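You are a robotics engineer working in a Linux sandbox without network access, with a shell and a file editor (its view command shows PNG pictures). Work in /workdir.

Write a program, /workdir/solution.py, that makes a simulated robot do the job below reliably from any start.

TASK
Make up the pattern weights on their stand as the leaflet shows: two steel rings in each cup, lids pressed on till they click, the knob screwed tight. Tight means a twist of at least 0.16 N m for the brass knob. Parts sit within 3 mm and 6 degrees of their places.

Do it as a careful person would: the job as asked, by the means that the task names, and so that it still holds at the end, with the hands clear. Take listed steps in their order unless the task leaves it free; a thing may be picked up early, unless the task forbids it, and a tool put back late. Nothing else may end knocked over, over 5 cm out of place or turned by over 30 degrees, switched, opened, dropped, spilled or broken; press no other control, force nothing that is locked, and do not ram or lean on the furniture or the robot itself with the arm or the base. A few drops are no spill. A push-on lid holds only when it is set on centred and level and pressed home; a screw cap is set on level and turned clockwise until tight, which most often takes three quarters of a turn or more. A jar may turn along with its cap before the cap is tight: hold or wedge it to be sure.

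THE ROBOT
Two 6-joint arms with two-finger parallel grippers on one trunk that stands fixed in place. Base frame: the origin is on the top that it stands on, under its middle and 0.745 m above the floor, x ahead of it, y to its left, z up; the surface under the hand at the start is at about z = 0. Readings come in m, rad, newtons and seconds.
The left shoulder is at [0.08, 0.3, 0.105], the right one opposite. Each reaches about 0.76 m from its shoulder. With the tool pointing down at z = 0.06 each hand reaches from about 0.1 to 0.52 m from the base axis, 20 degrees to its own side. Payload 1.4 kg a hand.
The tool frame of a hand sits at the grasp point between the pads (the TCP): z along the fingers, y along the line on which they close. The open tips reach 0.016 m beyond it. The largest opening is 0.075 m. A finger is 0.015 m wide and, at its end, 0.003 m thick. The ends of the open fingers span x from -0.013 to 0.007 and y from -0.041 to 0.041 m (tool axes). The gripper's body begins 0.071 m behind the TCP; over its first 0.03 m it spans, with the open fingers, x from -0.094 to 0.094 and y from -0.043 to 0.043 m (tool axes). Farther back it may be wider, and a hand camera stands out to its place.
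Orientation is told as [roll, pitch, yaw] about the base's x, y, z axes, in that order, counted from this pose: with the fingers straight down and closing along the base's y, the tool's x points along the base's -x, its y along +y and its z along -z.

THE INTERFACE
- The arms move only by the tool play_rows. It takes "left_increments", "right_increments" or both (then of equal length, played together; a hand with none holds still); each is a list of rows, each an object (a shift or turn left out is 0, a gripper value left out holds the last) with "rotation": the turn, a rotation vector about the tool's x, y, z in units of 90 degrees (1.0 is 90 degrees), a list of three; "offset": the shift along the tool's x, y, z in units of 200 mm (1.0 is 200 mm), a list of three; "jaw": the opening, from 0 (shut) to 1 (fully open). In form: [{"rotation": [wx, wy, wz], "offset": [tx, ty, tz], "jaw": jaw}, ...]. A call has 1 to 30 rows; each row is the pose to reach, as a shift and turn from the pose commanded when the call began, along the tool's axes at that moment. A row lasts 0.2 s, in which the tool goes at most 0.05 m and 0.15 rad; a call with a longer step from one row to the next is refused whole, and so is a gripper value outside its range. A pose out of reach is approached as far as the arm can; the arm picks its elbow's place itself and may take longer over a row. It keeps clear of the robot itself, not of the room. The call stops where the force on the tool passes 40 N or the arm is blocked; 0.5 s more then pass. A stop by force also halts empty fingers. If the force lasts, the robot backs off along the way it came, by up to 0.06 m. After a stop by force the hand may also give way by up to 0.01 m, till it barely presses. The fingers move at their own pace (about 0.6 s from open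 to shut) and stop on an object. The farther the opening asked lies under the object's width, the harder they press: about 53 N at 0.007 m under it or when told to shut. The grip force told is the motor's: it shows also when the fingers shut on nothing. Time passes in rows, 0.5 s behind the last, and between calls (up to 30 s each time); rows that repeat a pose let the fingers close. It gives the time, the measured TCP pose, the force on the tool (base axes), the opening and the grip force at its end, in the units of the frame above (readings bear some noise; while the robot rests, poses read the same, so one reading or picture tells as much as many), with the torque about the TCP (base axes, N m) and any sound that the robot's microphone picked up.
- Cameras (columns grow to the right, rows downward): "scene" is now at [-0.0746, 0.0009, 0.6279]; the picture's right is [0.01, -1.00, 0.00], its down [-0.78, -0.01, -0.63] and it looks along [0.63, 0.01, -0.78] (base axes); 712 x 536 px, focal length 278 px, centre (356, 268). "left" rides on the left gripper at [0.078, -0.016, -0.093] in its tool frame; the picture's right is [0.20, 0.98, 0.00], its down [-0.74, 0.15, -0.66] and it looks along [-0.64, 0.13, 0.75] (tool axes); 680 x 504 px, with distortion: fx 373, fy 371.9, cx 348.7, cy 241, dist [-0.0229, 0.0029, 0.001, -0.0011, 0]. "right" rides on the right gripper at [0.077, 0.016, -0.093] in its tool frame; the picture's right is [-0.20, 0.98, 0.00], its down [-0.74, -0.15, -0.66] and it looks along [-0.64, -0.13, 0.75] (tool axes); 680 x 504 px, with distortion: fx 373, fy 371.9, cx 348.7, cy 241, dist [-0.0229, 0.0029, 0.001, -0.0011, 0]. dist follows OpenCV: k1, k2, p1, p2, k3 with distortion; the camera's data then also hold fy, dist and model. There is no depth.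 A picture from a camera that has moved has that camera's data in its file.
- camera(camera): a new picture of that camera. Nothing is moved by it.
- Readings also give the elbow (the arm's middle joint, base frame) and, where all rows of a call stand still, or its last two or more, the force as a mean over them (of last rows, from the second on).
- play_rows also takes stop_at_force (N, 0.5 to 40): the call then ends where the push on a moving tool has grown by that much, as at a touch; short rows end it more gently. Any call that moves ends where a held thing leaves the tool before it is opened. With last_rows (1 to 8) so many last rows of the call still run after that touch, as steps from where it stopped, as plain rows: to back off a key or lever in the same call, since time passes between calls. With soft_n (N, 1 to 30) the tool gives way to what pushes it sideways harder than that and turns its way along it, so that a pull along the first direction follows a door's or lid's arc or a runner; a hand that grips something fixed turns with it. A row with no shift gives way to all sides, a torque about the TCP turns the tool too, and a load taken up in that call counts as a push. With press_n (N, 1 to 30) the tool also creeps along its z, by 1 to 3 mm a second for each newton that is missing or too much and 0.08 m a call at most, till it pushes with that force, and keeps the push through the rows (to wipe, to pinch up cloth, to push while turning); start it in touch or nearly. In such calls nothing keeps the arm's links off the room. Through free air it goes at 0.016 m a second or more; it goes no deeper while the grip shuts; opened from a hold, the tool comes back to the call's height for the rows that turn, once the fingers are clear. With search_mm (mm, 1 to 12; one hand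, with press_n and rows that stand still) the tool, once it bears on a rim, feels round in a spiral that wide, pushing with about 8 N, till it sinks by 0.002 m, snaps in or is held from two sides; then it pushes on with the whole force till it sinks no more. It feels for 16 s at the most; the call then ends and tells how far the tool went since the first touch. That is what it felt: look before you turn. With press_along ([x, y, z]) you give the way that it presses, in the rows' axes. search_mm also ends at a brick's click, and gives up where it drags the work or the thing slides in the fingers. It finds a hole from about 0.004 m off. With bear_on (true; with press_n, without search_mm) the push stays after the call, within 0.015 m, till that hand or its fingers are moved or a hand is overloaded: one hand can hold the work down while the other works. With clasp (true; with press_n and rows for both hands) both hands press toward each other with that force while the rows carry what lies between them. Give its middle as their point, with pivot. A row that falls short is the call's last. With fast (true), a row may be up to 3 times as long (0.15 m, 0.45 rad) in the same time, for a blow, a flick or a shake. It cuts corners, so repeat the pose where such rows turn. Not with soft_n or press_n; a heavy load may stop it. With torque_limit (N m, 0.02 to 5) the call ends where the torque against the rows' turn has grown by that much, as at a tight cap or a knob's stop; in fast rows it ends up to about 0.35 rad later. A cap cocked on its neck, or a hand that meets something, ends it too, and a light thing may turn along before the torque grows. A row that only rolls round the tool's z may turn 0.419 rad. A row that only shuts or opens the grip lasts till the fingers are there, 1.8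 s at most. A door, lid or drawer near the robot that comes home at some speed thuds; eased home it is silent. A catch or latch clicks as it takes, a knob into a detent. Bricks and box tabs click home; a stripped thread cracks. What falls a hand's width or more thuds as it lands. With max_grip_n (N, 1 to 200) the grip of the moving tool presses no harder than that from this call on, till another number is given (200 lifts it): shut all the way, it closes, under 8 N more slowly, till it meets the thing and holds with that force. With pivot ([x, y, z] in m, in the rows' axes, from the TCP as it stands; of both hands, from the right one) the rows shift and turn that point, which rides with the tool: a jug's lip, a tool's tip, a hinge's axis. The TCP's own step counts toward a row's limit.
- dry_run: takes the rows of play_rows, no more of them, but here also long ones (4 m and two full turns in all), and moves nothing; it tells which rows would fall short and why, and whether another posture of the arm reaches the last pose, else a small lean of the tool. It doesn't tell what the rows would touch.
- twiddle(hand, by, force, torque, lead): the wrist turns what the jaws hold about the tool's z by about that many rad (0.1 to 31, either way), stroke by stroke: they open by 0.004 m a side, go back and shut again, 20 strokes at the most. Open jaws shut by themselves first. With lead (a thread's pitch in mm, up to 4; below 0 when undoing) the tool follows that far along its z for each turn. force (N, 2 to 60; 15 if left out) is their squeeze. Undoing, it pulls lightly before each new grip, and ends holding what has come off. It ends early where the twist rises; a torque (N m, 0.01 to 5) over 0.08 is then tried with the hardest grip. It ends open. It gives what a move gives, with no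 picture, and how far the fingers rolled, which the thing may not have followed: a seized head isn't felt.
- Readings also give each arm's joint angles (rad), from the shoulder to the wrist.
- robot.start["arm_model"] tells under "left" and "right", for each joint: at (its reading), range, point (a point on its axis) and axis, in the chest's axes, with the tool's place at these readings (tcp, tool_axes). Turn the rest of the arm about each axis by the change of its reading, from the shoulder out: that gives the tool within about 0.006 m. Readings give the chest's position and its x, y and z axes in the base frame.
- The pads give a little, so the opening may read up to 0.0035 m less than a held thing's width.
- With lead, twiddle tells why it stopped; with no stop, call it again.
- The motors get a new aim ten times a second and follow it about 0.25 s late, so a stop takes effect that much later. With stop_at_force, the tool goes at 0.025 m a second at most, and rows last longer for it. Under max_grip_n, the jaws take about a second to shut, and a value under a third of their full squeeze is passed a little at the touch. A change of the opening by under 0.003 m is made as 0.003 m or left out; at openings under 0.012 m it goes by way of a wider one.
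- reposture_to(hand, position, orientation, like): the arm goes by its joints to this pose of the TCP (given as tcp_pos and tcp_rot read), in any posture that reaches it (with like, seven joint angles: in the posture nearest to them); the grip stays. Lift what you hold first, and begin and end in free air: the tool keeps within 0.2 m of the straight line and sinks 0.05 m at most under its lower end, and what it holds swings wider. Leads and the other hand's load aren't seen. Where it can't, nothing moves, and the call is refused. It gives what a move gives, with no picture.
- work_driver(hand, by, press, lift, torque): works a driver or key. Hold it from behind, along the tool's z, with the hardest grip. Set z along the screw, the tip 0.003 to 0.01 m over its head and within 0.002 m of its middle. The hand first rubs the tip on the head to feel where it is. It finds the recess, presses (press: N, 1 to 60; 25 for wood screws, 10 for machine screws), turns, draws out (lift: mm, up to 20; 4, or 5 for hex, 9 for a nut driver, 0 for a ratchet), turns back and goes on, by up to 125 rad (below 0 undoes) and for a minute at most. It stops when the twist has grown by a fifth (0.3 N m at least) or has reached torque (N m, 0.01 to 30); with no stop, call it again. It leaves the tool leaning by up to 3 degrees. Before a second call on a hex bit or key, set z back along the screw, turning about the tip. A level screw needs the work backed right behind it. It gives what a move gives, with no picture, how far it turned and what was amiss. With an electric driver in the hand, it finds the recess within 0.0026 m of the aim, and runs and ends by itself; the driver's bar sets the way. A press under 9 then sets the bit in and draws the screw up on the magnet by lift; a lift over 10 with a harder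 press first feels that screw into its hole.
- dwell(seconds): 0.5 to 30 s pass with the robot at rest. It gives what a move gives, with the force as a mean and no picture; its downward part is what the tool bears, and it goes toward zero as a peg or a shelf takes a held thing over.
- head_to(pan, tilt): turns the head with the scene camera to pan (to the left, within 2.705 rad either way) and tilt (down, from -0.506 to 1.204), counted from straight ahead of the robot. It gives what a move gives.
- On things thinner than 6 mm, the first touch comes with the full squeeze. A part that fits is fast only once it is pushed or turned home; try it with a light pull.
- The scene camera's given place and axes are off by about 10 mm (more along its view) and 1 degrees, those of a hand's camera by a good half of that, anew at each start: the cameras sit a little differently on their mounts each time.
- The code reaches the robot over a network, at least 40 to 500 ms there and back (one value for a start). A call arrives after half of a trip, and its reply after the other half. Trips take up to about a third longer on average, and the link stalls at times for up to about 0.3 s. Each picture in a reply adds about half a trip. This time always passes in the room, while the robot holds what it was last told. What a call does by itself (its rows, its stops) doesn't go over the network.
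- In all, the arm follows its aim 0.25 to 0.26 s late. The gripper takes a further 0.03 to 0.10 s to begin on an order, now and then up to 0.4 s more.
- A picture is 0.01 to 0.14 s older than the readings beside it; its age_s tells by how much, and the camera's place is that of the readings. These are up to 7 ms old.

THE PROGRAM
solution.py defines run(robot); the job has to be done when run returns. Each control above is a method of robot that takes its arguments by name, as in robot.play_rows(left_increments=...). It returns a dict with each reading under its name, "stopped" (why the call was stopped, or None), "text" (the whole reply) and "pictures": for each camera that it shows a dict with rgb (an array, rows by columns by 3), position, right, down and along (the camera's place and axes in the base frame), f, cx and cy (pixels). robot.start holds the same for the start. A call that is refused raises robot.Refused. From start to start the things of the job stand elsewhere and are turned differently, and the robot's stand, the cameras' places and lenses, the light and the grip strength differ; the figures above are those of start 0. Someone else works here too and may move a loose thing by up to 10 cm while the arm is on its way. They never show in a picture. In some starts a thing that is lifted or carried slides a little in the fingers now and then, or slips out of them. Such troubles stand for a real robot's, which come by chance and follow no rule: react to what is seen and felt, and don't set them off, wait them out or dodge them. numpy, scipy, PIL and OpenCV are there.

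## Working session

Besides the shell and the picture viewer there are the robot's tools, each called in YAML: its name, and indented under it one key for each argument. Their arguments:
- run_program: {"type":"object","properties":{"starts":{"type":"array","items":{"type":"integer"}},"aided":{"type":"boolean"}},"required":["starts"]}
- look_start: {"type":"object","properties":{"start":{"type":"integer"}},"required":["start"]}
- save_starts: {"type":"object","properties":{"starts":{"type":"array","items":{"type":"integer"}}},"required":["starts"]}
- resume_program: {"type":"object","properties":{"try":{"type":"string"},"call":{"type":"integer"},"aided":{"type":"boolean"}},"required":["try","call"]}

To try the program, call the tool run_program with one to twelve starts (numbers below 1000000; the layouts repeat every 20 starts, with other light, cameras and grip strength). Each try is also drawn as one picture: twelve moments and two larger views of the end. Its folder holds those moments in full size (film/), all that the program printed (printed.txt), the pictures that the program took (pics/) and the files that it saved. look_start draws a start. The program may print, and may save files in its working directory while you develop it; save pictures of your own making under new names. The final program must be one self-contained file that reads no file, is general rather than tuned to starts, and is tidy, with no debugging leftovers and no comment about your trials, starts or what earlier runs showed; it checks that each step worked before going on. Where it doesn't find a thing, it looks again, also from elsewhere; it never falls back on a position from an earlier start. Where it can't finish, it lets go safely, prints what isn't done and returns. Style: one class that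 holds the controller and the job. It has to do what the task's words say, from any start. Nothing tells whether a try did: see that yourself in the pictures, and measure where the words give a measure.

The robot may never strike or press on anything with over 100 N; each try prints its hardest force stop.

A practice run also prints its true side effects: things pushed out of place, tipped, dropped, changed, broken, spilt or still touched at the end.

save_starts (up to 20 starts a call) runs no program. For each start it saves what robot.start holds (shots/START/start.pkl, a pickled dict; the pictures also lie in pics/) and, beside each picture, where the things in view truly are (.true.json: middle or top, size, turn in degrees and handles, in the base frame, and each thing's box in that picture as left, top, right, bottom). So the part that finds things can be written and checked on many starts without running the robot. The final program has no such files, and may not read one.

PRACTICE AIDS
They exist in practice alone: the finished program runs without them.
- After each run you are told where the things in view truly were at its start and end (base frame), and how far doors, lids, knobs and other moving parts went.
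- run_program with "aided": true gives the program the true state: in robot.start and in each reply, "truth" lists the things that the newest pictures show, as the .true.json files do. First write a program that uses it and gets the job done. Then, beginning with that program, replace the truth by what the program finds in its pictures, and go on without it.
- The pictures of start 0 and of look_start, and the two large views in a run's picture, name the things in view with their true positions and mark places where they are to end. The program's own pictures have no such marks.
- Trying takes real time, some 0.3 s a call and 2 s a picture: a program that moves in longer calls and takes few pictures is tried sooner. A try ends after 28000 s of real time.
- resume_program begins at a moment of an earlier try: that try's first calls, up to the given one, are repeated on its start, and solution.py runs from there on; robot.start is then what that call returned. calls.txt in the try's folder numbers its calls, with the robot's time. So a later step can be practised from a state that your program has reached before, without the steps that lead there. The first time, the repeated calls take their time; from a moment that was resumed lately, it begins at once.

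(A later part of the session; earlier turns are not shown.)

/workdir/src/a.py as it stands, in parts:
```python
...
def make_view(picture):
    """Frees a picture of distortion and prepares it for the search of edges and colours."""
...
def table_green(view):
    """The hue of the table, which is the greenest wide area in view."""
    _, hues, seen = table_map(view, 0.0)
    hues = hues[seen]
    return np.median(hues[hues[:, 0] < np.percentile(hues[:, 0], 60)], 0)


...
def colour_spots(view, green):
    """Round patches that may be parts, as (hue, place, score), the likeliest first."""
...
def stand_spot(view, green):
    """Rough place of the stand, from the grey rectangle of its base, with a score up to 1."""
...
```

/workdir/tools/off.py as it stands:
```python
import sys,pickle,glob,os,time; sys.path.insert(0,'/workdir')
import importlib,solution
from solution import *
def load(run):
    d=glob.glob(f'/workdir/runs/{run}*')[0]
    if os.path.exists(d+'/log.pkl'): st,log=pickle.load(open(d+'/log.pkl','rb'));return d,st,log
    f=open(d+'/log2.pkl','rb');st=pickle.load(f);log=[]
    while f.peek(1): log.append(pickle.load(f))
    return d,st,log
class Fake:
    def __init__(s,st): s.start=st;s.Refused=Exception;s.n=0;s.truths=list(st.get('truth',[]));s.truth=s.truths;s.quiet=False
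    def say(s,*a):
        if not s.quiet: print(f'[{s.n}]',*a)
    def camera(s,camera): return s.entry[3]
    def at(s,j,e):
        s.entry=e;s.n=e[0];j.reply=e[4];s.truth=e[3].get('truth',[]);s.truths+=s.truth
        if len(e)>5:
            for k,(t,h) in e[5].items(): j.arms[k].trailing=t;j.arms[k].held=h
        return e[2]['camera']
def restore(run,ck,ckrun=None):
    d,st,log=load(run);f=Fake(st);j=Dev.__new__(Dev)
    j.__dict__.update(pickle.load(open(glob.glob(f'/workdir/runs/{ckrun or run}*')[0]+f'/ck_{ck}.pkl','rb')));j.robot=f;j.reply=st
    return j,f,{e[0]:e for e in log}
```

```bash
cd /workdir && cat src/c.py | tail -n +381; cat src/z.py
```

```text
    def slide_on(self, arm, heading):
        """Lowers the held part over the rod, until the fingertips are just over the stack, and lets go."""
        in_hand, kind = arm.held.in_hand, arm.held.kind
        lowest = max((in_hand[2, 3] + ROOT_PLATE) / in_hand[2, 2] + 0.004,
                     self.stack_top + max(0.002 - kind.sinks, 0.007 - kind.pinch) - ROD_TOP)
        sag = 0.0
        for height in (-0.009, -0.022, lowest):
            if not (self.lower(arm, heading, height + sag) or self.wiggle(arm, heading)
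                    or self.held_height(arm) < -0.016):
                return False
            sag = max(height - self.held_height(arm), 0.0) if height < -0.02 else 0.0
        self.release(arm)
        self.leave_rod(arm, heading)
        return True

    def leave_rod(self, arm, heading):
        """Takes the open hand up from the stack and back off the rod, or over its top where the mast is near."""
        self.shift(arm, 0.025 * UP)
        tool, away = tool_pose(arm, arm.aim), 0.02 * UP - 0.07 * toward(heading)
        if self.mast_room(pose(away) @ tool) < 0:
            away = max(ROD_TOP + 0.03 - apply(tool, FINGERTIP)[2], 0.02) * UP
        self.shift(arm, away)

    def mount(self, name, put_on):
        """Fetches a part and puts it onto the rod, anew where it is lost or misses; gives the hand."""
        arm = self.fetch(name)
        for attempt in range(9):
            heading = self.aim(arm)
            if heading is not None and put_on(arm, heading):
                return arm
            self.debug('say', 'MOUNT FAILED', heading, self.opening(arm), self.stack())
            where = apply(self.tool(arm), FINGERTIP)
            if flat_distance(where, self.on_rod(0)) < 0.02 and where[2] < ROD_TOP + 2 * HOVER:
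                self.shift(arm, (ROD_TOP + 2 * HOVER - where[2]) * UP)
            if not self.holds(arm):
                self.release(arm)
                if flat_distance(where, self.on_rod(0)) < 0.01 and name != 'knob' and self.inspect(arm, name):
                    return arm
                self.seek(name, where)
                arm = self.fetch(name)
            elif attempt % 3 == 2:
                self.put_down(arm)
                arm = self.fetch(name)
            elif heading is None:
                self.seek_stand(self.other(arm))
            else:
                arm.held.bias += (-0.003, 0.006)[attempt % 3] * toward(heading)
        raise RuntimeError(f'the {name} would not go onto the rod')

    # ------------------------------------------------------------ checking the stack

    def seat_height(self, name):
        """Where the underside of the next part belongs."""
        if name == 'ring':
            return self.stack_top - CUP_DEPTH + self.done[-1:].count('ring') * KINDS['ring'].height
        return self.stack_top - KINDS[name].sinks

    def fit_on_rod(self, view, model, height, period):
        yaws = yaw_of(self.stand.place) + (np.arange(8) * period / 8 if period else np.zeros(1))
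        fit = self.fit_near(view, model, [upright(self.on_rod(height), yaw) for yaw in yaws], 0.008, 0.0007)
        self.debug('inspect', None, view, fit, height)
        return fit

    def inspect(self, first, name):
        """How far the topmost part lies above its place, and the top hexagon's turn; None if it is not seen."""
        kind, height = KINDS[name], self.seat_height(name)
        for arm, swivel in ((first, 0.0), (first, 0.5), (first, -0.5), (self.other(first), 0.0)):
            arm.jaw = FULL_OPENING
            self.park(self.other(arm))
            goal = self.vantage(arm, self.on_rod(height + 0.015), 0.4, swivel, 0.22, -0.08)
            if goal is None or not self.swing(arm, goal):
                continue
            view, model, level = self.hand_view(arm), kind.shape, height
            view = without(view, cover(view, [apply(self.stand.place, rod)
                                              for rod in stand_shape(height + kind.height).solids[1:]], 3))
            if name == 'ring':
                cup = self.fit_on_rod(view, CUP, self.stack_top - CUP_HEIGHT, SIXTH)
                if cup.quality < 0.6:
                    continue
                level += cup.place[2, 3] + CUP_HEIGHT - self.stack_top
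                model = shape(rims=RING.creases + RING.rims)
                view = without(view, ~cover(view, [apply(cup.place, loop(23.5, CUP_HEIGHT / MM, 6))], 0))
            fit = self.fit_on_rod(view, model, level, kind.period)
            if fit.quality > (0.7 if kind.period else 0.5) and (name != 'ring' or fit.place[2, 3] > level - 0.0045):
                turn = yaw_of((cup if name == 'ring' else fit).place) - yaw_of(self.stand.place)
                return SimpleNamespace(rise=fit.place[2, 3] - level, turn=wrap(turn, SIXTH))
        return None

    def square(self, rim, turn=0.0):
        """Turns a cup, and the lid that lies on it, into line by gripping their flats from the side."""
        obstacles, height = self.obstacles(), rim - 0.006
        for arm in self.arms.values():
            self.park(arm)
        for pitch, arm in product((0.7, 0.85, 1.0, 1.1), self.arms.values()):
            for heading in self.rod_headings(arm, turn):
                grip = self.tip_pose(self.on_rod(height) + 0.003 * toward(heading), pitch, heading)
                entry = pose(0.02 * UP - 0.07 * toward(heading)) @ grip
                if (self.lowest_tip(pitch) > height - 0.005 or self.clearance(grip, CAMERA_BALLS, obstacles) < 0.001
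                        or self.reachable(arm, grip) is None or self.reachable(arm, entry) is None):
                    continue
                arm.jaw = FULL_OPENING
                self.debug('say', 'square', arm.side, pitch, np.degrees(heading))
                if self.travel(arm, entry) and self.line(arm, grip, stop_at_force=10) and self.settle(arm, grip, 0.002):
                    self.set_jaw(arm, 0.0, max_grip_n=30)
                    self.set_jaw(arm, FULL_OPENING)
                self.line(arm, entry)
                self.park(arm)
                return

    # ------------------------------------------------------------ pressing a lid on

    @staticmethod
    def pushing(arm, joints, force):
        """The joints' aims that make the fingertips, where they rest, push straight down with this force."""
        return joints - force * tip_slopes(arm, joints)[2] / STIFFNESS

    def plan_press(self, height):
        """The arm, pitch and heading that have room to push on the stack at this height, untried ones first."""
        plans = []
        for arm, pitch, turn in product(self.arms.values(), (0.6, 0.75, 0.92), np.linspace(-1, 1, 9)):
            heading = bearing(arm, self.on_rod(0)) + turn
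            joints = self.reachable(arm, self.tip_pose(self.on_rod(height), pitch, heading))
            entry = self.tip_pose(self.on_rod(height + 0.03) - 0.07 * toward(heading), pitch, heading)
            if joints is None or self.lowest_tip(pitch) > height - 0.004 or self.reachable(arm, entry) is None:
                continue
            aim = self.pushing(arm, joints, PUSH)
            cramped = max(0.17 - self.camera_room(arm, aim), 0.1 * (aim[3] + 0.1 - arm.limits[3, 1]), 0)
            stretched = max(1.2 - joints[2], 0)
            failures = sum(abs(heading - tried) < 0.3 for tried in self.failed_presses)
            plans.append((50 * cramped + 1.5 * stretched + pitch + 0.3 * abs(turn) + failures, arm, pitch, heading))
        if not plans:
            raise RuntimeError('no hand reaches the lid to press it')
        return min(plans, key=lambda plan: plan[0])[1:]

    def press(self, height, opening):
        """Pushes on the stack with a fingertip each side of the rod; tells whether the lids have clicked.

        A lid stays as deep as it is at its click, so the push comes at once and in full.
        """
        arm, pitch, heading = self.plan_press(height)
        self.debug('press', arm, pitch, heading)
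        self.park(self.other(arm))
        above = self.tip_pose(self.on_rod(height + 0.012), pitch, heading)
        arm.jaw = opening
        if self.travel(arm, pose(0.018 * UP - 0.07 * toward(heading)) @ above):
            if self.line(arm, above):
                self.settle(arm, above, 0.002)
                touch = solve_joints(arm, pose(-0.009 * UP) @ above, arm.aim, 0.0)
                self.debug('touch', arm, height)
                self.play(arm, [self.pushing(arm, touch, PUSH * share) for share in PULSE], fast=True)
                self.debug('touch', arm, height)
            self.leave_rod(arm, heading)
        self.failed_presses = self.failed_presses + [heading] if self.open_lids else []
        return self.open_lids == 0

    # ------------------------------------------------------------ screwing the knob on

    def heading_now(self, arm):
        return wrap(yaw_of(self.tool(arm)) + np.pi)

    def circle(self, arm, grip_at, heading, pace, rest=1, **options):
        """Sets the jaws and turns the hand about the rod to this heading; tells whether it got there."""
        start, path = wrap(yaw_of(tool_pose(arm, arm.aim)) + np.pi), [arm.aim]
        for between in np.linspace(start, heading, int(abs(heading - start) / pace) + 2)[1:]:
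            path.append(solve_joints(arm, grip_at(between), path[-1], 0.0))
            if path[-1] is None:
                return False
        return self.play(arm, path + path[-1:] * rest, **options)

    def stroke_range(self, arm, grip_at, bend=0.85):
        """The lowest and highest heading of a stroke, or None where there is no room for one."""
        headings = [heading for heading in bearing(arm, self.on_rod(0)) + np.arange(-0.9, 1.0, 0.05)
                    if abs(heading) < 1.9 and self.reachable(arm, grip_at(heading), bend) is not None]
        return (headings[0], headings[-1]) if len(headings) > 4 else None

    def start_knob(self, arm, heading):
        """Sets the knob onto the stud, turns it until its thread takes, and tries it with a light pull."""
        pressed = partial(self.over_rod, arm, height=-0.010)
        low, high = self.stroke_range(arm, pressed, 0.55) or (heading, heading)
        self.lower(arm, heading, -0.008)
        self.park(self.other(arm))
        self.debug('knob', arm, 'set')
        if self.held_height(arm) > -0.002:
            self.circle(arm, pressed, min(heading + 0.4, high), 0.04)
            self.debug('knob', arm, 'back')
        self.circle(arm, pressed, max(heading - 0.7, low), 0.04)
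        self.debug('knob', arm, 'turned')
        self.knob_turned, before = heading - self.heading_now(arm), self.held_height(arm)
        self.stud = apply(self.tool(arm), arm.held.in_hand[:3, 3]) * [1, 1, 0] + (KNOB_PINCH + arm.held.bias[2]) * UP
        self.rest_aim(arm)
        self.shift(arm, 0.008 * UP)
        self.debug('knob', arm, 'pulled')
        if not self.holds(arm) or before > -0.001 or self.held_height(arm) > before + 0.003:
            return False
        self.shift(arm, -0.008 * UP)
        self.release(arm)
        return True

    def wind_back(self, arm, grip_at, heading):
        """Opens the fingers, takes the hand round to the start of a stroke, and tells them to shut."""
        arm.jaw = KINDS['knob'].width + 0.012
        if self.circle(arm, grip_at, heading, 0.125):
            self.catch_up(arm, 0.002)
        else:
            self.settle(arm, grip_at(self.heading_now(arm) - 0.05), 0.002)
        arm.jaw = 0.0
        return self.heading_now(arm)

    def run_knob_down(self, arm, grip_at):
        """Spins the knob down its thread with a grip so light that it slips where the knob seats."""
        low, high = self.stroke_range(arm, grip_at)
        for _ in range(60):
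            start = self.wind_back(arm, grip_at, high)
            whole = self.circle(arm, grip_at, max(low, start - (FREE_RUN - self.knob_turned)), 0.11, max_grip_n=14)
            self.debug('knob', arm, 'stroke')
            self.knob_turned += start - self.heading_now(arm)
            if self.reply['stopped'] or self.knob_turned > FREE_RUN - 0.2:
                return
            if not whole:
                low = self.heading_now(arm) + 0.1

    def twist_on(self, arm):
        return self.reply[f'{arm.side}_torque'][2]

    def tighten_knob(self, arm, grip_at):
        """Turns the knob on until the twist, less the arm's own friction, is ample.

        It is tight, too, where it strains or twists out of the firm grip again and again.
        The steps are brisk, as the weights creep round for as long as the knob rubs on them.
        """
        low, high = self.stroke_range(arm, grip_at)
        high = self.wind_back(arm, grip_at, high)
        arm.jaw, idle = KINDS['knob'].width + 0.012, []
        for heading in np.linspace(high, low, 5)[1:]:
            if not self.circle(arm, grip_at, heading, 0.1, 4):
                low = self.heading_now(arm) + 0.1
                break
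            idle.append(self.twist_on(arm))
        friction, stride, strains = max(np.median(idle or [0]), 0.03), 0.8, 0
        self.debug('say', 'friction', np.array(idle) * 100)
        for _ in range(int((FREE_RUN + 5 * np.pi - self.knob_turned) / max(high - low, 0.3)) + 4):
            heading = self.wind_back(arm, grip_at, high)
            self.set_jaw(arm, 0.0, max_grip_n=KNOB_GRIP)
            while heading > low + 0.15 and abs(self.opening(arm) - KINDS['knob'].width) < 0.005:
                heading = max(heading - stride, low)
                whole = self.circle(arm, grip_at, heading, 0.23, 4, fast=True)
                twist_felt = self.twist_on(arm) - friction if whole else 0.0
                self.debug('knob', arm, 'tighten')
                strained = twist_felt > 0.6 * TIGHT or 'left the tool' in str(self.reply['stopped'])
                strains += strained
                if twist_felt > TIGHT or strains > 3:
                    return True
                if strained or twist_felt > TIGHT / 3:
                    stride = 0.45
                if strained or not whole:
                    break
        return False

    def screw_knob(self):
        arm = self.mount('knob', self.start_knob)
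        self.checkpoint('knob started')
        grip_at = max((partial(self.tip_pose, self.stud, pitch) for pitch in (0.7, 0.85, 1.0)),
                      key=lambda grip: min(np.ptp(self.stroke_range(arm, grip) or 0), 1.6))
        if not self.stroke_range(arm, grip_at):
            raise RuntimeError('the hand has no room to turn the knob')
        self.run_knob_down(arm, grip_at)
        self.checkpoint('knob run down')
        tight = self.tighten_knob(arm, grip_at)
        self.set_jaw(arm, KINDS['knob'].width + 2 * GAP)
        self.leave_rod(arm, self.heading_now(arm))
        self.park(arm)
        if not tight:
            raise RuntimeError('the knob did not come tight')
        if self.open_lids and not self.press(self.stack_top, 0.036):
            raise RuntimeError('a lid sprang open under the knob')

    # ------------------------------------------------------------ the job

    def add_part(self, name):
        """Puts the next part in its place on the stack, and presses it home if it is a lid."""
        kind, is_lid = KINDS[name], name.endswith('lid')
        top = max(self.stack_top, self.seat_height(name) + kind.height)
        rim, overturn = self.stack_top if is_lid else top, 0.0
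        self.open_lids += is_lid
        arm = self.mount(name, self.slide_on)
        for attempt in range(4):
            error = self.inspect(arm, name)
            if error is None:
                self.seek_stand(arm)
                error = self.inspect(arm, name)
            if error is None:
                raise RuntimeError(f'the {name} is not to be seen in its place')
            askew = abs(error.turn) > 0.05 + 0.01 * attempt or kind.period and error.rise > 0.004 + 0.002 * attempt
            if askew and attempt < 3 and name != 'pincushion':
                overturn -= np.clip(error.turn, -0.05, 0.05) * (attempt > 0)
                self.square(rim, overturn)
            elif not is_lid or self.press(top, 0.03):
                break
            else:
                self.square(rim)
        else:
            raise RuntimeError(f'the {name} did not click home')
        self.cup_turn, self.stack_top = 0.0 if is_lid else error.turn, top

    def clear_away(self):
        """Lets go of whatever a hand still has, on the table, and raises both hands."""
        for arm in self.arms.values():
            self.rest_aim(arm)
            tip = apply(self.tool(arm), FINGERTIP)
            if self.stand and flat_distance(tip, self.on_rod(0)) < 0.02 and tip[2] < ROD_TOP + HOVER:
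                if arm.held:
                    self.release(arm)
                self.set_jaw(arm, FULL_OPENING)
                self.leave_rod(arm, self.heading_now(arm))
            if arm.held and self.holds(arm):
                self.put_down(arm)
            self.park(arm)

    def do_job(self):
        try:
            self.calibrate()
            self.complete_map()
            for name in STEPS[len(self.done):]:
                if name == 'knob':
                    self.screw_knob()
                else:
                    self.add_part(name)
                self.done.append(name)
                self.checkpoint(name)
        except Exception as trouble:
            self.debug('say', traceback.format_exc())
            print(f'Not done: {", ".join(STEPS[len(self.done):])} ({trouble}).')
        try:
            self.clear_away()
        except Exception as trouble:
            print(f'The hands could not be cleared ({trouble}).')


def run(robot):
    PatternWeights(robot).do_job()
```

```bash
cd /workdir && sed -n 85,135p runs/069_start188/log.txt | cut -c1-260
```

```text
[140]   aim [1.9 0.6 8.3] bias [-0.5  0.2  2. ] in_hand [ 6.6  0.3 16.6] true [('stand', 388, 19, 83, -105.0, 0)] [('ring', 389, 20, 177, -52.0, 1)]
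[141]   settle 1 [-0.5 -0.6 -0.7]
[142]   lower True lag [ 1.5  0.8 -2.6] tip z 155.5 [0.4, 1.2, 0.6]
[143]   lower True lag [1.4 0.6 9.1] tip z 154.3 [-0.7, -0.5, 4.2]
[143]    wiggle -12.834412185018767
[145]   lower True lag [ 0.2 -0.5  1.1] tip z 80.9 [0.9, -1.0, -0.5]
[153]   inspect q 0.81/139 [0.  0.4 1. ] yaw 0.2 tilt 0.8 [('stand', 388, 19, 83, -105.0, 0)] [('ring', 388, 19, 32, -77.0, 0), ('cup', 388, 19, 37, -105.0, 0), ('ring', 388, 18, 40, -53.0, 0)]
[153]   inspect q 0.30/37 [-0.3  0.4  8.6] yaw 0.2 tilt 0.2 [('stand', 388, 19, 83, -105.0, 0)] [('ring', 388, 19, 32, -77.0, 0), ('cup', 388, 19, 37, -105.0, 0), ('ring', 388, 18, 40, -53.0, 0)]
[155]   inspect q 0.83/148 [-0.   0.5  0.7] yaw 0.6 tilt 0.9 [('stand', 388, 19, 83, -105.0, 0)] [('ring', 388, 19, 32, -77.0, 0), ('cup', 388, 19, 37, -105.0, 0), ('ring', 388, 18, 40, -53.0, 0)]
[155]   inspect q 0.30/37 [-0.7  0.4  8.1] yaw -0.2 tilt 0.3 [('stand', 388, 19, 83, -105.0, 0)] [('ring', 388, 19, 32, -77.0, 0), ('cup', 388, 19, 37, -105.0, 0), ('ring', 388, 18, 40, -53.0, 0)]
[158]   inspect q 0.85/150 [0.4 0.4 0.7] yaw 0.0 tilt 0.6 [('stand', 388, 19, 83, -105.0, 0)] [('ring', 388, 19, 32, -77.0, 0), ('cup', 388, 19, 37, -105.0, 0), ('ring', 388, 18, 40, -53.0, 0)]
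[158]   inspect q 1.00/15 [0.  0.  0.3] yaw -0.4 tilt 0.1 [('stand', 388, 19, 83, -105.0, 0)] [('ring', 388, 19, 32, -77.0, 0), ('cup', 388, 19, 37, -105.0, 0), ('ring', 388, 18, 40, -53.0, 0)]
[158] checkpoint ring 446.3
[158]    fetch white lid left [368.5 246.8  -2.5] 0.7 11
[164]   hover white lid q 0.07 [15.2 -4.5 -2.8] blend [ 9.3 -5.3  2.6]
[164]    TAKE FAILED 0.0699
[167]    seek white lid [368.5 246.8  -2.5] 26 [368.  92.  16.] [544. 212.  16.] [458.  68.  16.]
[170]  parts white lid:0.99
[173]  parts 
[178]  parts purple cup:0.92 wooden cup:0.83 wooden lid:0.99 white lid:0.95
[181]  parts purple cup:0.95 purple lid:1.00 white lid:0.90 wooden lid:0.91
[186]  parts wooden lid:0.99
[189]  parts 
[193]  parts wooden lid:0.93
[196]  parts 
[201]  parts 
[203]  parts 
[206]   ! play_rows {} None ["left hand out of reach, approached as far as the arm can: row 13 (row 13: the arm would meet the robot's body; short by 0.008 m and 0.035 rad)"]
[207]   ! play_rows {} None ["left hand out of reach, approached as far as the arm can: row 1 (row 1: the arm would meet the robot's body; short by 0.007 m and 0.017 rad)"]
[211]  parts purple cup:1.00 wooden lid:0.99 purple lid:1.00 white lid:0.93
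[214]  parts wooden lid:0.95 white lid:1.00
[219]  parts purple cup:0.95 wooden lid:0.99 wooden cup:0.90 white lid:1.00 purple lid:0.93
[221]  parts wooden cup:0.99 purple cup:0.95 purple lid:1.00 white lid:0.91
[226]  parts purple cup:0.84 purple lid:0.98 white lid:0.92
[228]  parts purple cup:0.97 white lid:0.97
[231]  parts purple cup:0.87 purple lid:1.00 white lid:0.97 wooden lid:0.93
[233]  parts wooden lid:0.94
[237]  parts white lid:0.99 wooden lid:0.96
[240]  parts 
[244]  parts ring:0.92
[247]  parts ring:0.94 ring:0.90 ring:0.95
[252]  parts wooden cup:0.89 purple lid:1.00 white lid:1.00
[255]  parts purple lid:0.95 wooden lid:0.99 white lid:1.00
[260]  parts ring:0.86 pincushion:0.94 ring:0.89 ring:0.81 knob:0.86
[263]  parts ring:0.90 ring:0.91 ring:0.88 ring:0.87 knob:0.97 pincushion:0.86
[265]    fetch white lid left [422.7 349.5   4.8] 0.62 11
[269]   hover white lid q 1.00 [ 0.3 -0.4  0.2] blend [ 0.3 -0.3  0.1]
[273]   settle 3 [-0.9  1.1 -0.7]
[274]   hover white lid q 0.99 [-0.9 -0.1  1.1] blend [0.2 0.3 0.3]
[274]   placed [422.6 349.1   5.5] minus true [-0.4  2.1]
[275]   grip lag (fwd,left,up) [-1.3  0.4  0.5] tip z 11.1 [0.3, -0.1, 0.5]
```

```bash
cd /workdir && sed -n 1,50p runs/069_start188/log.txt | cut -c1-300; ls runs/069_start188/pics | head -30
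```

```text
[10] mount left [-2.5  0.7 -1.2 -0.4  0.4  1.6  2.   0.4  0.2  0.4  0.8  0.4]
[10]  parts wooden cup:0.90 wooden lid:0.98 purple lid:0.90 white lid:0.86
[10] sight left 4 deg [-0.   0.   0.   0.4 -1.7 -0.2] mm [1.2 3.6 0.6] jit [-0. -0.  0. -0. -0. -0.]
[13]  parts purple lid:0.90
[13] sight left 1 deg [-0.   0.2 -0.1  0.1 -1.7  0.3] mm [-0.   3.9  1.4] jit [-0.   0.   0.   0.2 -0.1  0.1]
[15]  parts purple lid:1.00 white lid:0.96 wooden lid:0.92
[15] sight left 3 deg [-0.   0.4  0.5 -0.6 -1.9  2. ] mm [-0.5  5.2  4.9] jit [-0.1  0.1  0.1 -0.2 -0.2  1.1]
[17]  parts white lid:1.00 wooden cup:0.87 purple lid:0.99
[17] sight left 3 deg [-0.   0.7  0.7 -1.2 -1.8  2.4] mm [-1.8  5.3  7.1] jit [-0.3  0.1  0.  -0.1  0.7  1.2]
[19] sight left 1 deg [-0.   0.6  0.7 -1.3 -1.5  2.4] mm [-1.9  4.8  7.2] jit [ 0.  -0.   0.   0.5 -0.6 -0. ]
[22] sight left 1 deg [-0.   0.8  0.9 -1.5 -1.6  2.3] mm [-2.2  4.9  8.7] jit [-0.1  0.  -0.   0.4  0.3  0.1]
[25] sight left 1 deg [-0.   0.7  0.6 -1.2 -1.8  2. ] mm [-2.3  5.1  6.8] jit [ 0.2 -0.   0.1 -0.3 -0.9  1.3]
[29] mount right [ 7.3  1.1 -6.4  2.2 -6.6 -3.4  2.   0.4  0.2  0.4  0.8  0.4]
[29]  parts ring:0.85 ring:0.86 ring:0.92 ring:0.80 ring:0.90 knob:0.92 pincushion:0.86
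[29] sight right 7 deg [-0.  -0.1 -0.1 -1.3 -2.4 -0.3] mm [-4.5 -5.   3.5] jit [ 0. -0.  0.  0. -0.  0.]
[32]  parts ring:0.84 ring:0.83 ring:0.86 pincushion:0.90 ring:0.87 ring:0.82 ring:0.96 knob:0.76
[32] sight right 8 deg [-0.1 -0.   0.2 -2.3 -2.8  0. ] mm [-6.7 -6.2  3.4] jit [-0.1 -0.1 -0.  -0.7  0.3  0.2]
[34]  parts ring:0.90 ring:0.86 ring:0.90 ring:0.88 pincushion:0.84 knob:0.87
[34] sight right 6 deg [-0.1  0.2  0.4 -2.6 -2.9 -0.8] mm [-7.1 -6.   4.9] jit [-0.1 -0.  -0.  -0.1  0.3 -0.3]
[36]  parts ring:0.88 ring:0.82 ring:0.89 ring:0.97 knob:0.94 ring:0.72 pincushion:0.87 ring:0.86
[36] sight right 8 deg [-0.1  0.3  0.6 -2.9 -2.9 -0.8] mm [-7.7 -5.8  6. ] jit [-0.1  0.   0.   0.6 -0.5 -0.2]
[39] sight right 1 deg [-0.7  0.6  0.6 -3.  -2.9 -0.8] mm [-9.3 -6.6  7.1] jit [-0.  -0.  -0.1 -0.5  0.7 -0.1]
[42] sight right 1 deg [-0.6  0.4  0.4 -2.6 -3.  -0.8] mm [-8.1 -6.4  5.3] jit [ 0.2  0.1  0.1  0.4 -0.8 -1.1]
[45] sight right 1 deg [-0.7  0.8  0.7 -3.1 -3.3 -1.2] mm [-9.1 -7.1  8.1] jit [-0.1 -0.  -0.1 -0.7  1.3  0. ]
[47]   map wooden cup [307.5 420.3] [0.5 3.3] -0.1
[47]   map wooden lid [440.2 259.8] [-0.8  3.8] 0.0
[47]   map purple lid [405.8 439.6] [0.8 2.6] -0.1
[47]   map white lid [422.9 349.5] [-0.1  2.5] -0.0
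[47]   map ring [ 298.9 -174.2] [ 0.9 -1.2] -28.3
[47]   map ring [ 294.1 -318.8] [ 2.1 -2.8] -28.6
[47]   map ring [ 392.7 -178.1] [-0.3 -2.1] -28.3
[47]   map ring [ 296.6 -246.5] [ 1.6 -2.5] -28.6
[47]   map ring [ 387.6 -321.8] [ 0.6 -1.8] -28.6
[47]   map knob [ 292. -388.] [ 2. -3.] -28.2
[47]   map pincushion [ 385.1 -390.5] [ 0.1 -1.5] -28.8
[47]   map ring [ 390.3 -249.9] [ 0.3 -1.9] -28.2
[47]   map weight stand [389.5  18. ] [ 1.5 -1. ] -0.5
[47] checkpoint calibrated 122.6
[48]    seek white cup [422. 420.  16.] 26 [336. 218.  16.] [544. 212.  16.] [178. 454.  16.]
[51]  parts purple cup:0.94 wooden cup:0.80 white cup:0.78 wooden lid:0.97 white lid:0.79 white lid:0.96
[54]  parts purple cup:1.00 white cup:0.94 white lid:1.00 wooden lid:0.98
[56]    fetch white cup left [342.9 237.5   4.6] 0.85 11
[59]   hover white cup q 0.99 [ 0.5  0.8 -0.9] blend [-0.1  0.5  0. ]
[62]   settle 2 [ 0.2 -0.5  0.6]
[63]   hover white cup q 0.86 [-0.6  0.5  1.3] blend [0.4 0.8 0.7]
[63]   placed [342.1 238.2   5.7] minus true [-0.9  1.2]
[64]   grip lag (fwd,left,up) [-1.5  0.7 -1.1] tip z 20.6 [0.3, 0.0, 0.4]
[72]   settle 3 [ 0.4 -0.4 -0.2]
[74]   view left q 0.78/211 0.89/66 d [-3.  -1.8 10.5] stand [ 4.3 -0.1  0.9] tilt 0.9
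[74]   view right q 0.66/61 0.95/196 d [-1.6 -2.2  9.9] stand [0.6 1.2 0.4] tilt 1.2
000_left.json
000_left.png
000_right.json
000_right.png
000_scene.json
000_scene.png
010_scene.json
010_scene.png
014_left.json
014_left.png
018_left.json
018_left.png
021_left.json
021_left.png
023_left.json
023_left.png
027_left.json
027_left.png
031_left.json
031_left.png
035_left.json
035_left.png
041_right.json
041_right.png
045_right.json
045_right.png
048_right.json
048_right.png
051_right.json
051_right.png
```

```bash
cd /workdir && cat tools/tile.py; ls runs/069_start188/pics/*.png | head -24; python3 tools/tile.py runs/069_start188/pics/014_left.png runs/069_start188/pics/018_left.png runs/069_start188/pics/021_left.png runs/069_start188/pics/023_left.png
```

```text
import sys,cv2,numpy as np
def tile(files,out,cols=2,rot=True,scale=1.0):
    ims=[]
    for f in files:
        im=cv2.imread(f) if isinstance(f,str) else f
        if rot and isinstance(f,str) and 'scene' not in f: im=im[::-1,::-1].copy()
        im=cv2.resize(im,(int(680*scale),int(504*scale)),interpolation=cv2.INTER_AREA)
        if isinstance(f,str): cv2.putText(im,f.split('/')[-1][:-4],(5,15),0,0.5,(0,0,255),1)
        ims.append(im)
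    while len(ims)%cols: ims.append(ims[0]*0)
    cv2.imwrite(out,np.vstack([np.hstack(ims[i:i+cols]) for i in range(0,len(ims),cols)]))
if __name__=='__main__':
    d=sys.argv[1]; cols=int(sys.argv[2]); sc=float(sys.argv[3])
    import glob
    fs=[]
    for a in sys.argv[4:]: fs+=sorted(glob.glob(f'/workdir/runs/{d}*/pics/{a}*.png'))
    tile(fs,'/workdir/my/t.png',cols,True,sc)
runs/069_start188/pics/000_left.png
runs/069_start188/pics/000_right.png
runs/069_start188/pics/000_scene.png
runs/069_start188/pics/010_scene.png
runs/069_start188/pics/014_left.png
runs/069_start188/pics/018_left.png
runs/069_start188/pics/021_left.png
runs/069_start188/pics/023_left.png
runs/069_start188/pics/027_left.png
runs/069_start188/pics/031_left.png
runs/069_start188/pics/035_left.png
runs/069_start188/pics/041_right.png
runs/069_start188/pics/045_right.png
runs/069_start188/pics/048_right.png
runs/069_start188/pics/051_right.png
runs/069_start188/pics/055_right.png
runs/069_start188/pics/059_right.png
runs/069_start188/pics/063_right.png
runs/069_start188/pics/067_scene.png
runs/069_start188/pics/071_left.png
runs/069_start188/pics/075_left.png
runs/069_start188/pics/081_left.png
runs/069_start188/pics/087_left.png
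runs/069_start188/pics/100_left.pngTraceback (most recent call last):
  File "/workdir/tools/tile.py", line 13, in <module>
    d=sys.argv[1]; cols=int(sys.argv[2]); sc=float(sys.argv[3])
                        ~~~^^^^^^^^^^^^^
ValueError: invalid literal for int() with base 10: 'runs/069_start188/pics/018_left.png'
```

```bash
cd /workdir && python3 tools/tile.py 069_start188 3 0.8 010_scene 014_left 018_left 021_left 023_left 071_left
```

```text
(no output)
```

View /workdir/my/t.png

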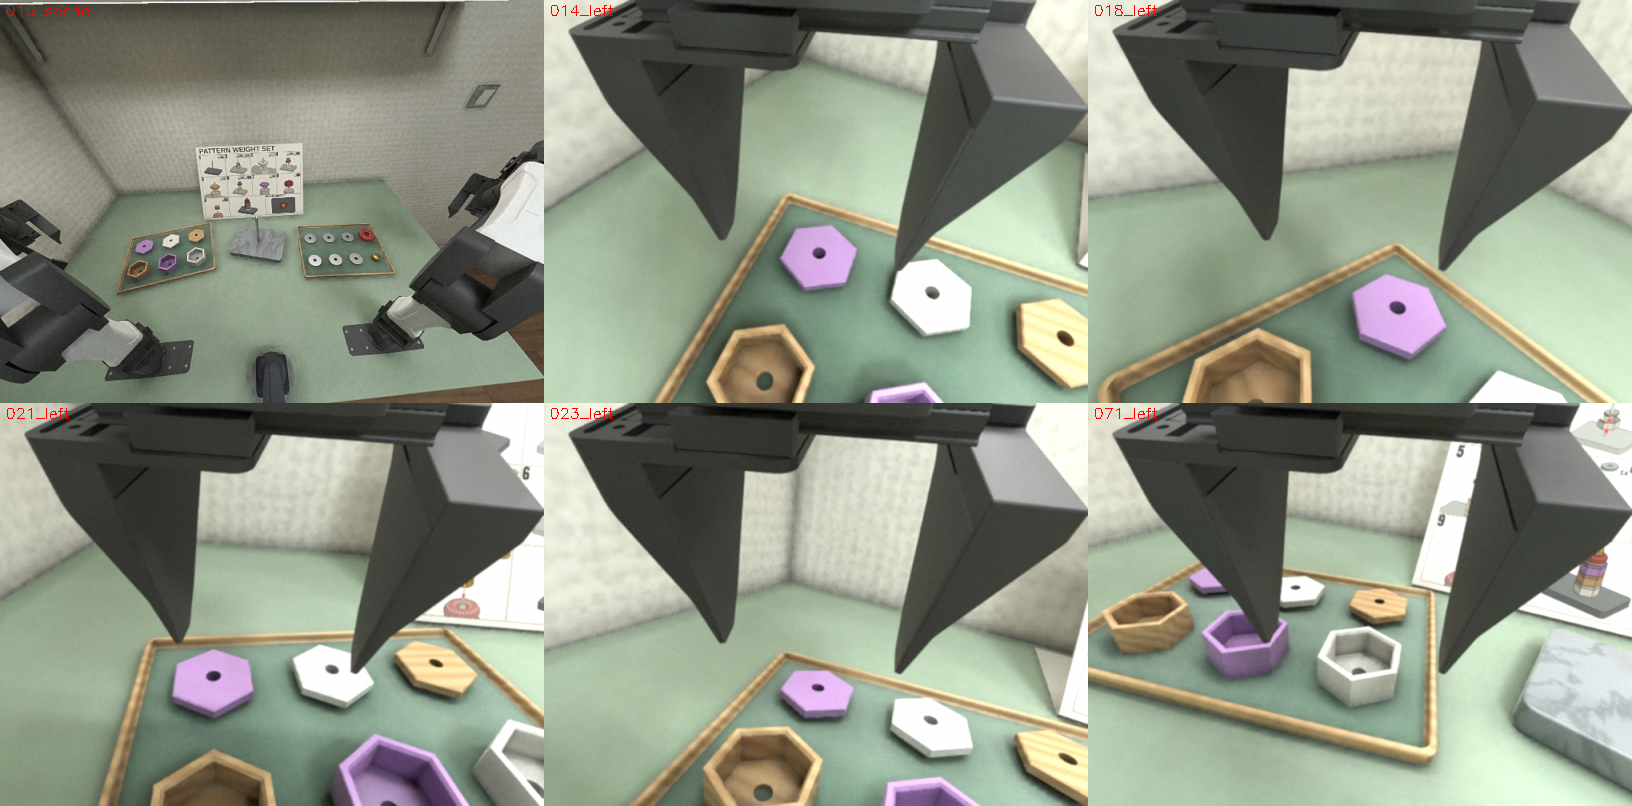

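```bash
cd /workdir && cat tools/showfit.py | head -30; ls tools; cat runs/069_start188/pics/010_scene.json
```

```text
import sys;sys.path.insert(0,'/workdir/tools')
from off import *
run=sys.argv[1];ns=[int(a) for a in sys.argv[2].split(',')];lost=sys.argv[3] if len(sys.argv)>3 else 'ring'
cks=sorted(int(p.split('ck_')[1][:-4]) for p in glob.glob(f'/workdir/runs/{run}*/ck_*.pkl') if os.path.getsize(p)>1000)
j,f,log=restore(run,[c for c in cks if c<=ns[0]][-1])
ims=[]
for n in ns:
    e=log[n];side=f.at(j,e);v=j.hand_view(j.arms[side]);f.quiet=True
    r=j.parts_in(v,j.greens[side],3,lost)
    overlay(v,[x for _,x in r],'/tmp/x.png');ims.append(cv2.resize(cv2.imread('/tmp/x.png'),None,fx=.62,fy=.62,interpolation=cv2.INTER_AREA))
while len(ims)%2: ims.append(ims[0]*0)
cv2.imwrite('/workdir/my/t.png',np.vstack([np.hstack(ims[i:i+2]) for i in range(0,len(ims),2)]))
__pycache__
base.py
blank.py
body.py
cal1.py
cal2.py
cal3.py
col.py
crop.py
ed.py
ends.py
err.py
err2.py
err3.py
fallen.py
feas.py
feas2.py
feas3.py
feas4.py
fing.py
geo.py
kin.py
lag.py
lg.sh
mont.py
off.py
ov.py
probe.py
showfit.py
shp.py
shp2.py
slips.py
sum.py
t1.py
t2.py
tile.py
unused.py
views.py
vis.py
{"position": [-0.0661, -0.0075, 0.6411], "right": [-0.0804, -0.9968, 0.0], "down": [-0.6755, 0.0545, -0.7354], "along": [0.733, -0.0591, -0.6777], "f": 267.0, "cx": 356.0, "cy": 268.0, "age_s": 0.023}
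```

```bash
cd /workdir && cat tools/off.py; cat > tools/mid.py <<'EOF'
import sys,glob,json,os
sys.path.insert(0,'/workdir/tools')
import numpy as np,cv2
exec(open('/workdir/src/a.py').read())
def load(p):
    d=json.load(open(p[:-4]+'.json')); d['rgb']=cv2.imread(p)[:,:,::-1].copy(); return d
def first_scene(run):
    ps=sorted(glob.glob(run+'/pics/*_scene.png'))
    return ps[1] if len(ps)>1 else None
if __name__=='__main__':
    run=glob.glob('/workdir/runs/'+sys.argv[1]+'*')[0]
    v=make_view(load(first_scene(run))); g=table_green(v)
    for hue,p,s in colour_spots(v,g):
        if s>0.45: print(hue,(p*1e3).round(),round(float(s),2))
    print(stand_spot(v,g))
EOF
python3 tools/mid.py 069_start188
```

```text
import sys,pickle,glob,os,time; sys.path.insert(0,'/workdir')
import importlib,solution
from solution import *
def load(run):
    d=glob.glob(f'/workdir/runs/{run}*')[0]
    if os.path.exists(d+'/log.pkl'): st,log=pickle.load(open(d+'/log.pkl','rb'));return d,st,log
    f=open(d+'/log2.pkl','rb');st=pickle.load(f);log=[]
    while f.peek(1): log.append(pickle.load(f))
    return d,st,log
class Fake:
    def __init__(s,st): s.start=st;s.Refused=Exception;s.n=0;s.truths=list(st.get('truth',[]));s.truth=s.truths;s.quiet=False
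    def say(s,*a):
        if not s.quiet: print(f'[{s.n}]',*a)
    def camera(s,camera): return s.entry[3]
    def at(s,j,e):
        s.entry=e;s.n=e[0];j.reply=e[4];s.truth=e[3].get('truth',[]);s.truths+=s.truth
        if len(e)>5:
            for k,(t,h) in e[5].items(): j.arms[k].trailing=t;j.arms[k].held=h
        return e[2]['camera']
def restore(run,ck,ckrun=None):
    d,st,log=load(run);f=Fake(st);j=Dev.__new__(Dev)
    j.__dict__.update(pickle.load(open(glob.glob(f'/workdir/runs/{ckrun or run}*')[0]+f'/ck_{ck}.pkl','rb')));j.robot=f;j.reply=st
    return j,f,{e[0]:e for e in log}
grey [ 298. -184.   16.] 0.95
grey [ 296. -256.   16.] 0.93
grey [ 294. -326.   16.] 0.92
grey [ 390. -258.   16.] 0.92
grey [ 392. -188.   16.] 0.91
wood [438. 242.  16.] 0.91
grey [ 388. -330.   16.] 0.9
purple [402. 420.  16.] 0.87
red [ 390. -406.   16.] 0.82
purple [328. 316.  16.] 0.8
wood [308. 402.  16.] 0.76
grey [422. 332.  16.] 0.75
brass [ 292. -396.   16.] 0.67
grey [336. 220.  16.] 0.62
grey [546. 678.  16.] 0.58
grey [406. 678.  16.] 0.57
grey [456. 678.  16.] 0.57
grey [494. 678.  16.] 0.57
grey [658. 678.  16.] 0.57
grey [ 70. 204.  16.] 0.51
grey [458.  68.  16.] 0.51
grey [  70. -230.   16.] 0.5
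grey [418. -76.  16.] 0.5
grey [326. -52.  16.] 0.5
grey [368.  92.  16.] 0.49
grey [ 540. -168.   16.] 0.48
(np.float32(0.94595855), array([[ 0.28671521, -0.95801586,  0.        ,  0.394     ],
       [ 0.95801586,  0.28671521,  0.        ,  0.008     ],
       [ 0.        ,  0.        ,  1.        ,  0.        ],
       [ 0.        ,  0.        ,  0.        ,  1.        ]]))
```

```bash
cd /workdir && ls runs | wc -l; ls runs/069_start188 | grep -v ck_ ; ls shots | head -30; ls shots/0 shots/0/pics; cat shots/8/pics/000_scene.true.json | head -c 600
```

```text
227
calls.txt
film
film.png
log.txt
log2.pkl
o010.jpg
o013.jpg
o015.jpg
o017.jpg
o019.jpg
o022.jpg
o025.jpg
o029.jpg
o032.jpg
o034.jpg
o036.jpg
o039.jpg
o042.jpg
o045.jpg
o059.jpg
o063.jpg
o074l.jpg
o074r.jpg
o087i.jpg
o091.jpg
o096.jpg
o107l.jpg
o107r.jpg
o121i.jpg
o125.jpg
o130.jpg
o140l.jpg
o140r.jpg
o153i.jpg
o155i.jpg
o158i.jpg
o164.jpg
o269.jpg
o274.jpg
o282l.jpg
o282r.jpg
o296i.jpg
o309.jpg
o312.jpg
o322l.jpg
o322r.jpg
o335i.jpg
o340.jpg
o345.jpg
o357l.jpg
o357r.jpg
o369i.jpg
o373.jpg
o378.jpg
o392l.jpg
o392r.jpg
o404i.jpg
o409.jpg
o414.jpg
o425l.jpg
o425r.jpg
o438i.jpg
o441i.jpg
o458i.jpg
o460i.jpg
o472.jpg
o476.jpg
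o485l.jpg
o485r.jpg
o488l.jpg
o488r.jpg
o500i.jpg
o505.jpg
o510.jpg
o522l.jpg
o522r.jpg
o536i.jpg
o539.jpg
o544.jpg
o556l.jpg
o556r.jpg
o570i.jpg
o575.jpg
o580.jpg
o594l.jpg
o594r.jpg
o605i.jpg
o608i.jpg
o622.jpg
o627.jpg
o639l.jpg
o639r.jpg
o650i.jpg
o653.jpg
o657.jpg
o668l.jpg
o668r.jpg
pics
printed.txt
solution.py
0
1
10
11
12
13
14
15
16
17
18
19
2
20
21
22
23
24
25
26
27
28
29
3
30
31
32
33
34
35
shots/0:
pics
start.pkl

shots/0/pics:
000_left.json
000_left.png
000_left.true.json
000_right.json
000_right.png
000_right.true.json
000_scene.json
000_scene.png
000_scene.true.json
{"time_s": 0.0, "things": [{"name": "weight stand", "centre": [0.388, 0.019, 0.083], "size": [0.19, 0.13, 0.165], "yaw": -105.0, "tilt": 0, "foot_top_z": [0.0, 0.165], "box": [323, 285, 410, 363]}, {"name": "weight cup", "centre": [0.343, 0.237, 0.018], "size": [0.056, 0.065, 0.027], "yaw": -79.0, "tilt": 0, "foot_top_z": [0.005, 0.032], "box": [263, 321, 289, 349]}, {"name": "steel ring", "centre": [0.298, -0.173, 0.009], "size": [0.045, 0.045, 0.008], "yaw": -92.0, "tilt": 0, "foot_top_z": [0.005, 0.013], "box": [439, 358, 460, 377]}, {"name": "steel ring", "centre": [0.393, -0.176, 0.009], 
```

```bash
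cd /workdir && cat > tools/mid2.py <<'EOF'
import sys,glob,json,os,pickle,re
sys.path.insert(0,'/workdir/tools')
from mid import *
def true_mid(layout):
    th=[]
    for s in (layout,layout+20):
        for p in glob.glob(f'/workdir/shots/{s}/pics/*.true.json'): th+=json.load(open(p))['things']
    out={}
    for t in th:
        if 'tray' in t['name']: out['left' if 'cup' in t['name'] else 'right']=np.array(t['centre'])
    return out
cache=[]
for run in sorted(glob.glob('/workdir/runs/0[4-6]*')):
    p=first_scene(run)
    if not p or int(os.path.basename(p)[:3])>14: continue
    v=make_view(load(p)); g=table_green(v)
    cache.append((os.path.basename(run),colour_spots(v,g),stand_spot(v,g),true_mid(int(run.split('start')[1])%20)))
pickle.dump(cache,open('/workdir/my/spots.pkl','wb'))
print(len(cache))
EOF
time python3 tools/mid2.py
```

```text
173
real	5m37.761s
user	5m22.029s
sys	0m4.691s
```

```bash
cd /workdir && cat > tools/mid3.py <<'EOF'
import pickle,numpy as np
C=pickle.load(open('/workdir/my/spots.pkl','rb'))
def old(sp,st,m):
    s=np.array([p for _,p,sc in sp if sc>0.55]); return np.median(s[(st[1,3]-s[:,1])*m>0.08],0)
def top(n):
    def f(sp,st,m):
        s=np.array([p for _,p,sc in sp if sc>0.55]); return np.median(s[(st[1,3]-s[:,1])*m>0.08][:n],0)
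    return f
def edge(n):
    def f(sp,st,m):
        s=np.array([p for _,p,sc in sp if sc>0.55 and abs(p[1])<0.65 and p[0]<0.63]); return np.median(s[(st[1,3]-s[:,1])*m>0.08][:n],0)
    return f
def edgemean(n):
    def f(sp,st,m):
        s=np.array([p for _,p,sc in sp if sc>0.55 and abs(p[1])<0.65 and p[0]<0.63]); s=s[(st[1,3]-s[:,1])*m>0.08][:n]
        med=np.median(s,0); return s[np.linalg.norm(s-med,axis=1)<0.17].mean(0)
    return f
for name,f in (('old',old),('top6',top(6)),('top8',top(8)),('edge',edge(99)),('edge8',edge(8)),('edgemean',edgemean(8))):
    for side,m in (('left',-1),('right',1)):
        e=[(np.linalg.norm((f(sp,st[1],m)-tm[side])[:2])*1e3,r) for r,sp,st,tm in C if side in tm]
        a=np.array([x for x,_ in e])
        print(name,side,len(a),np.percentile(a,[50,90,97,100]).round(),[(round(x),r) for x,r in sorted(e)[-3:]])
EOF
python3 tools/mid3.py
```

```text
old left 146 [ 15.  49.  64. 124.] [(96, '069_start188'), (121, '051_start43'), (124, '065_start154')]
old right 115 [26. 63. 69. 81.] [(75, '061_start132'), (75, '062_start140'), (81, '065_start157')]
top6 left 146 [15. 28. 36. 90.] [(48, '051_start45'), (77, '051_start43'), (90, '065_start154')]
top6 right 115 [37. 49. 63. 64.] [(64, '047_start26'), (64, '057_start26'), (64, '068_start26')]
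top8 left 146 [15. 46. 63. 85.] [(69, '065_start157'), (77, '051_start43'), (85, '065_start154')]
top8 right 115 [15. 32. 41. 47.] [(45, '057_start20'), (45, '068_start20'), (47, '053_start105')]
edge left 146 [15. 38. 61. 64.] [(62, '053_start107'), (64, '059_start115'), (64, '069_start195')]
edge right 115 [21. 62. 68. 75.] [(70, '053_start100'), (75, '061_start132'), (75, '062_start140')]
edge8 left 146 [15. 38. 61. 64.] [(62, '053_start107'), (64, '059_start115'), (64, '069_start195')]
edge8 right 115 [16. 32. 41. 47.] [(45, '057_start20'), (45, '068_start20'), (47, '053_start105')]
edgemean left 146 [16. 27. 29. 33.] [(31, '057_start32'), (31, '060_start129'), (33, '060_start126')]
edgemean right 115 [15. 26. 34. 35.] [(34, '068_start26'), (35, '051_start51'), (35, '053_start105')]
```

```bash
cd /workdir && cat >> tools/mid3.py <<'EOF'
print()
def topmean(n,r,th=0.55):
    def f(sp,st,m):
        s=np.array([p for _,p,sc in sp if sc>th]); s=s[(st[1,3]-s[:,1])*m>0.08][:n]
        med=np.median(s,0); return s[np.linalg.norm(s-med,axis=1)<r].mean(0)
    return f
def densest(r):
    def f(sp,st,m):
        s=np.array([p for _,p,sc in sp if sc>0.55]); s=s[(st[1,3]-s[:,1])*m>0.08][:8]
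        near=np.linalg.norm(s[:,None]-s,axis=2)<r
        return s[near[near.sum(1).argmax()]].mean(0)
    return f
for name,f in (('top8mean',topmean(8,.17)),('top7mean',topmean(7,.17)),('top6mean',topmean(6,.17)),('dens',densest(.18))):
    for side,m in (('left',-1),('right',1)):
        e=[(np.linalg.norm((f(sp,st[1],m)-tm[side])[:2])*1e3,r) for r,sp,st,tm in C if side in tm]
        a=np.array([x for x,_ in e])
        print(name,side,len(a),np.percentile(a,[50,90,97,100]).round(),[(round(x),r) for x,r in sorted(e)[-3:]])
for r,sp,st,tm in C:
    if r in('065_start154','051_start43'): print(r,tm,[(h,(p[:2]*1e3).round().tolist(),round(float(s),2)) for h,p,s in sp if s>.5 and p[1]>st[1][1,3]+.08])
EOF
python3 tools/mid3.py | tail -11
```

```text
top8mean left 146 [16. 27. 29. 42.] [(31, '060_start129'), (33, '060_start126'), (42, '065_start154')]
top8mean right 115 [15. 27. 34. 35.] [(34, '068_start26'), (35, '051_start51'), (35, '053_start105')]
top7mean left 146 [16. 27. 29. 33.] [(31, '057_start32'), (31, '060_start129'), (33, '060_start126')]
top7mean right 115 [18. 32. 42. 43.] [(42, '068_start26'), (43, '051_start46'), (43, '052_start73')]
top6mean left 146 [16. 28. 34. 42.] [(37, '057_start32'), (37, '051_start43'), (42, '065_start154')]
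top6mean right 115 [37. 49. 52. 62.] [(54, '060_start125'), (59, '053_start100'), (62, '052_start73')]
dens left 146 [16. 27. 29. 33.] [(31, '057_start32'), (31, '060_start129'), (33, '060_start126')]
dens right 115 [15. 27. 34. 35.] [(34, '068_start26'), (35, '051_start51'), (35, '053_start105')]
051_start43 {'right': array([ 0.32 , -0.33 ,  0.007]), 'left': array([0.312, 0.26 , 0.007])} [('wood', [366.0, 178.0], 0.95), ('purple', [372.0, 368.0], 0.91), ('purple', [270.0, 276.0], 0.77), ('grey', [370.0, 272.0], 0.74), ('wood', [270.0, 368.0], 0.73), ('grey', [350.0, 678.0], 0.65), ('grey', [280.0, 190.0], 0.58), ('grey', [494.0, 678.0], 0.58), ('grey', [624.0, 678.0], 0.55), ('grey', [580.0, 678.0], 0.55), ('grey', [274.0, 632.0], 0.52), ('grey', [484.0, 156.0], 0.52), ('grey', [70.0, 226.0], 0.51)]
065_start154 {'right': array([ 0.318, -0.328,  0.007]), 'left': array([0.312, 0.258, 0.007])} [('wood', [370.0, 178.0], 0.95), ('purple', [380.0, 368.0], 0.88), ('purple', [276.0, 280.0], 0.73), ('wood', [274.0, 368.0], 0.7), ('grey', [376.0, 274.0], 0.65), ('grey', [416.0, 678.0], 0.62), ('grey', [258.0, 176.0], 0.59), ('grey', [360.0, 678.0], 0.59), ('grey', [514.0, 678.0], 0.58), ('grey', [572.0, 678.0], 0.54), ('grey', [72.0, 230.0], 0.5)]
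```

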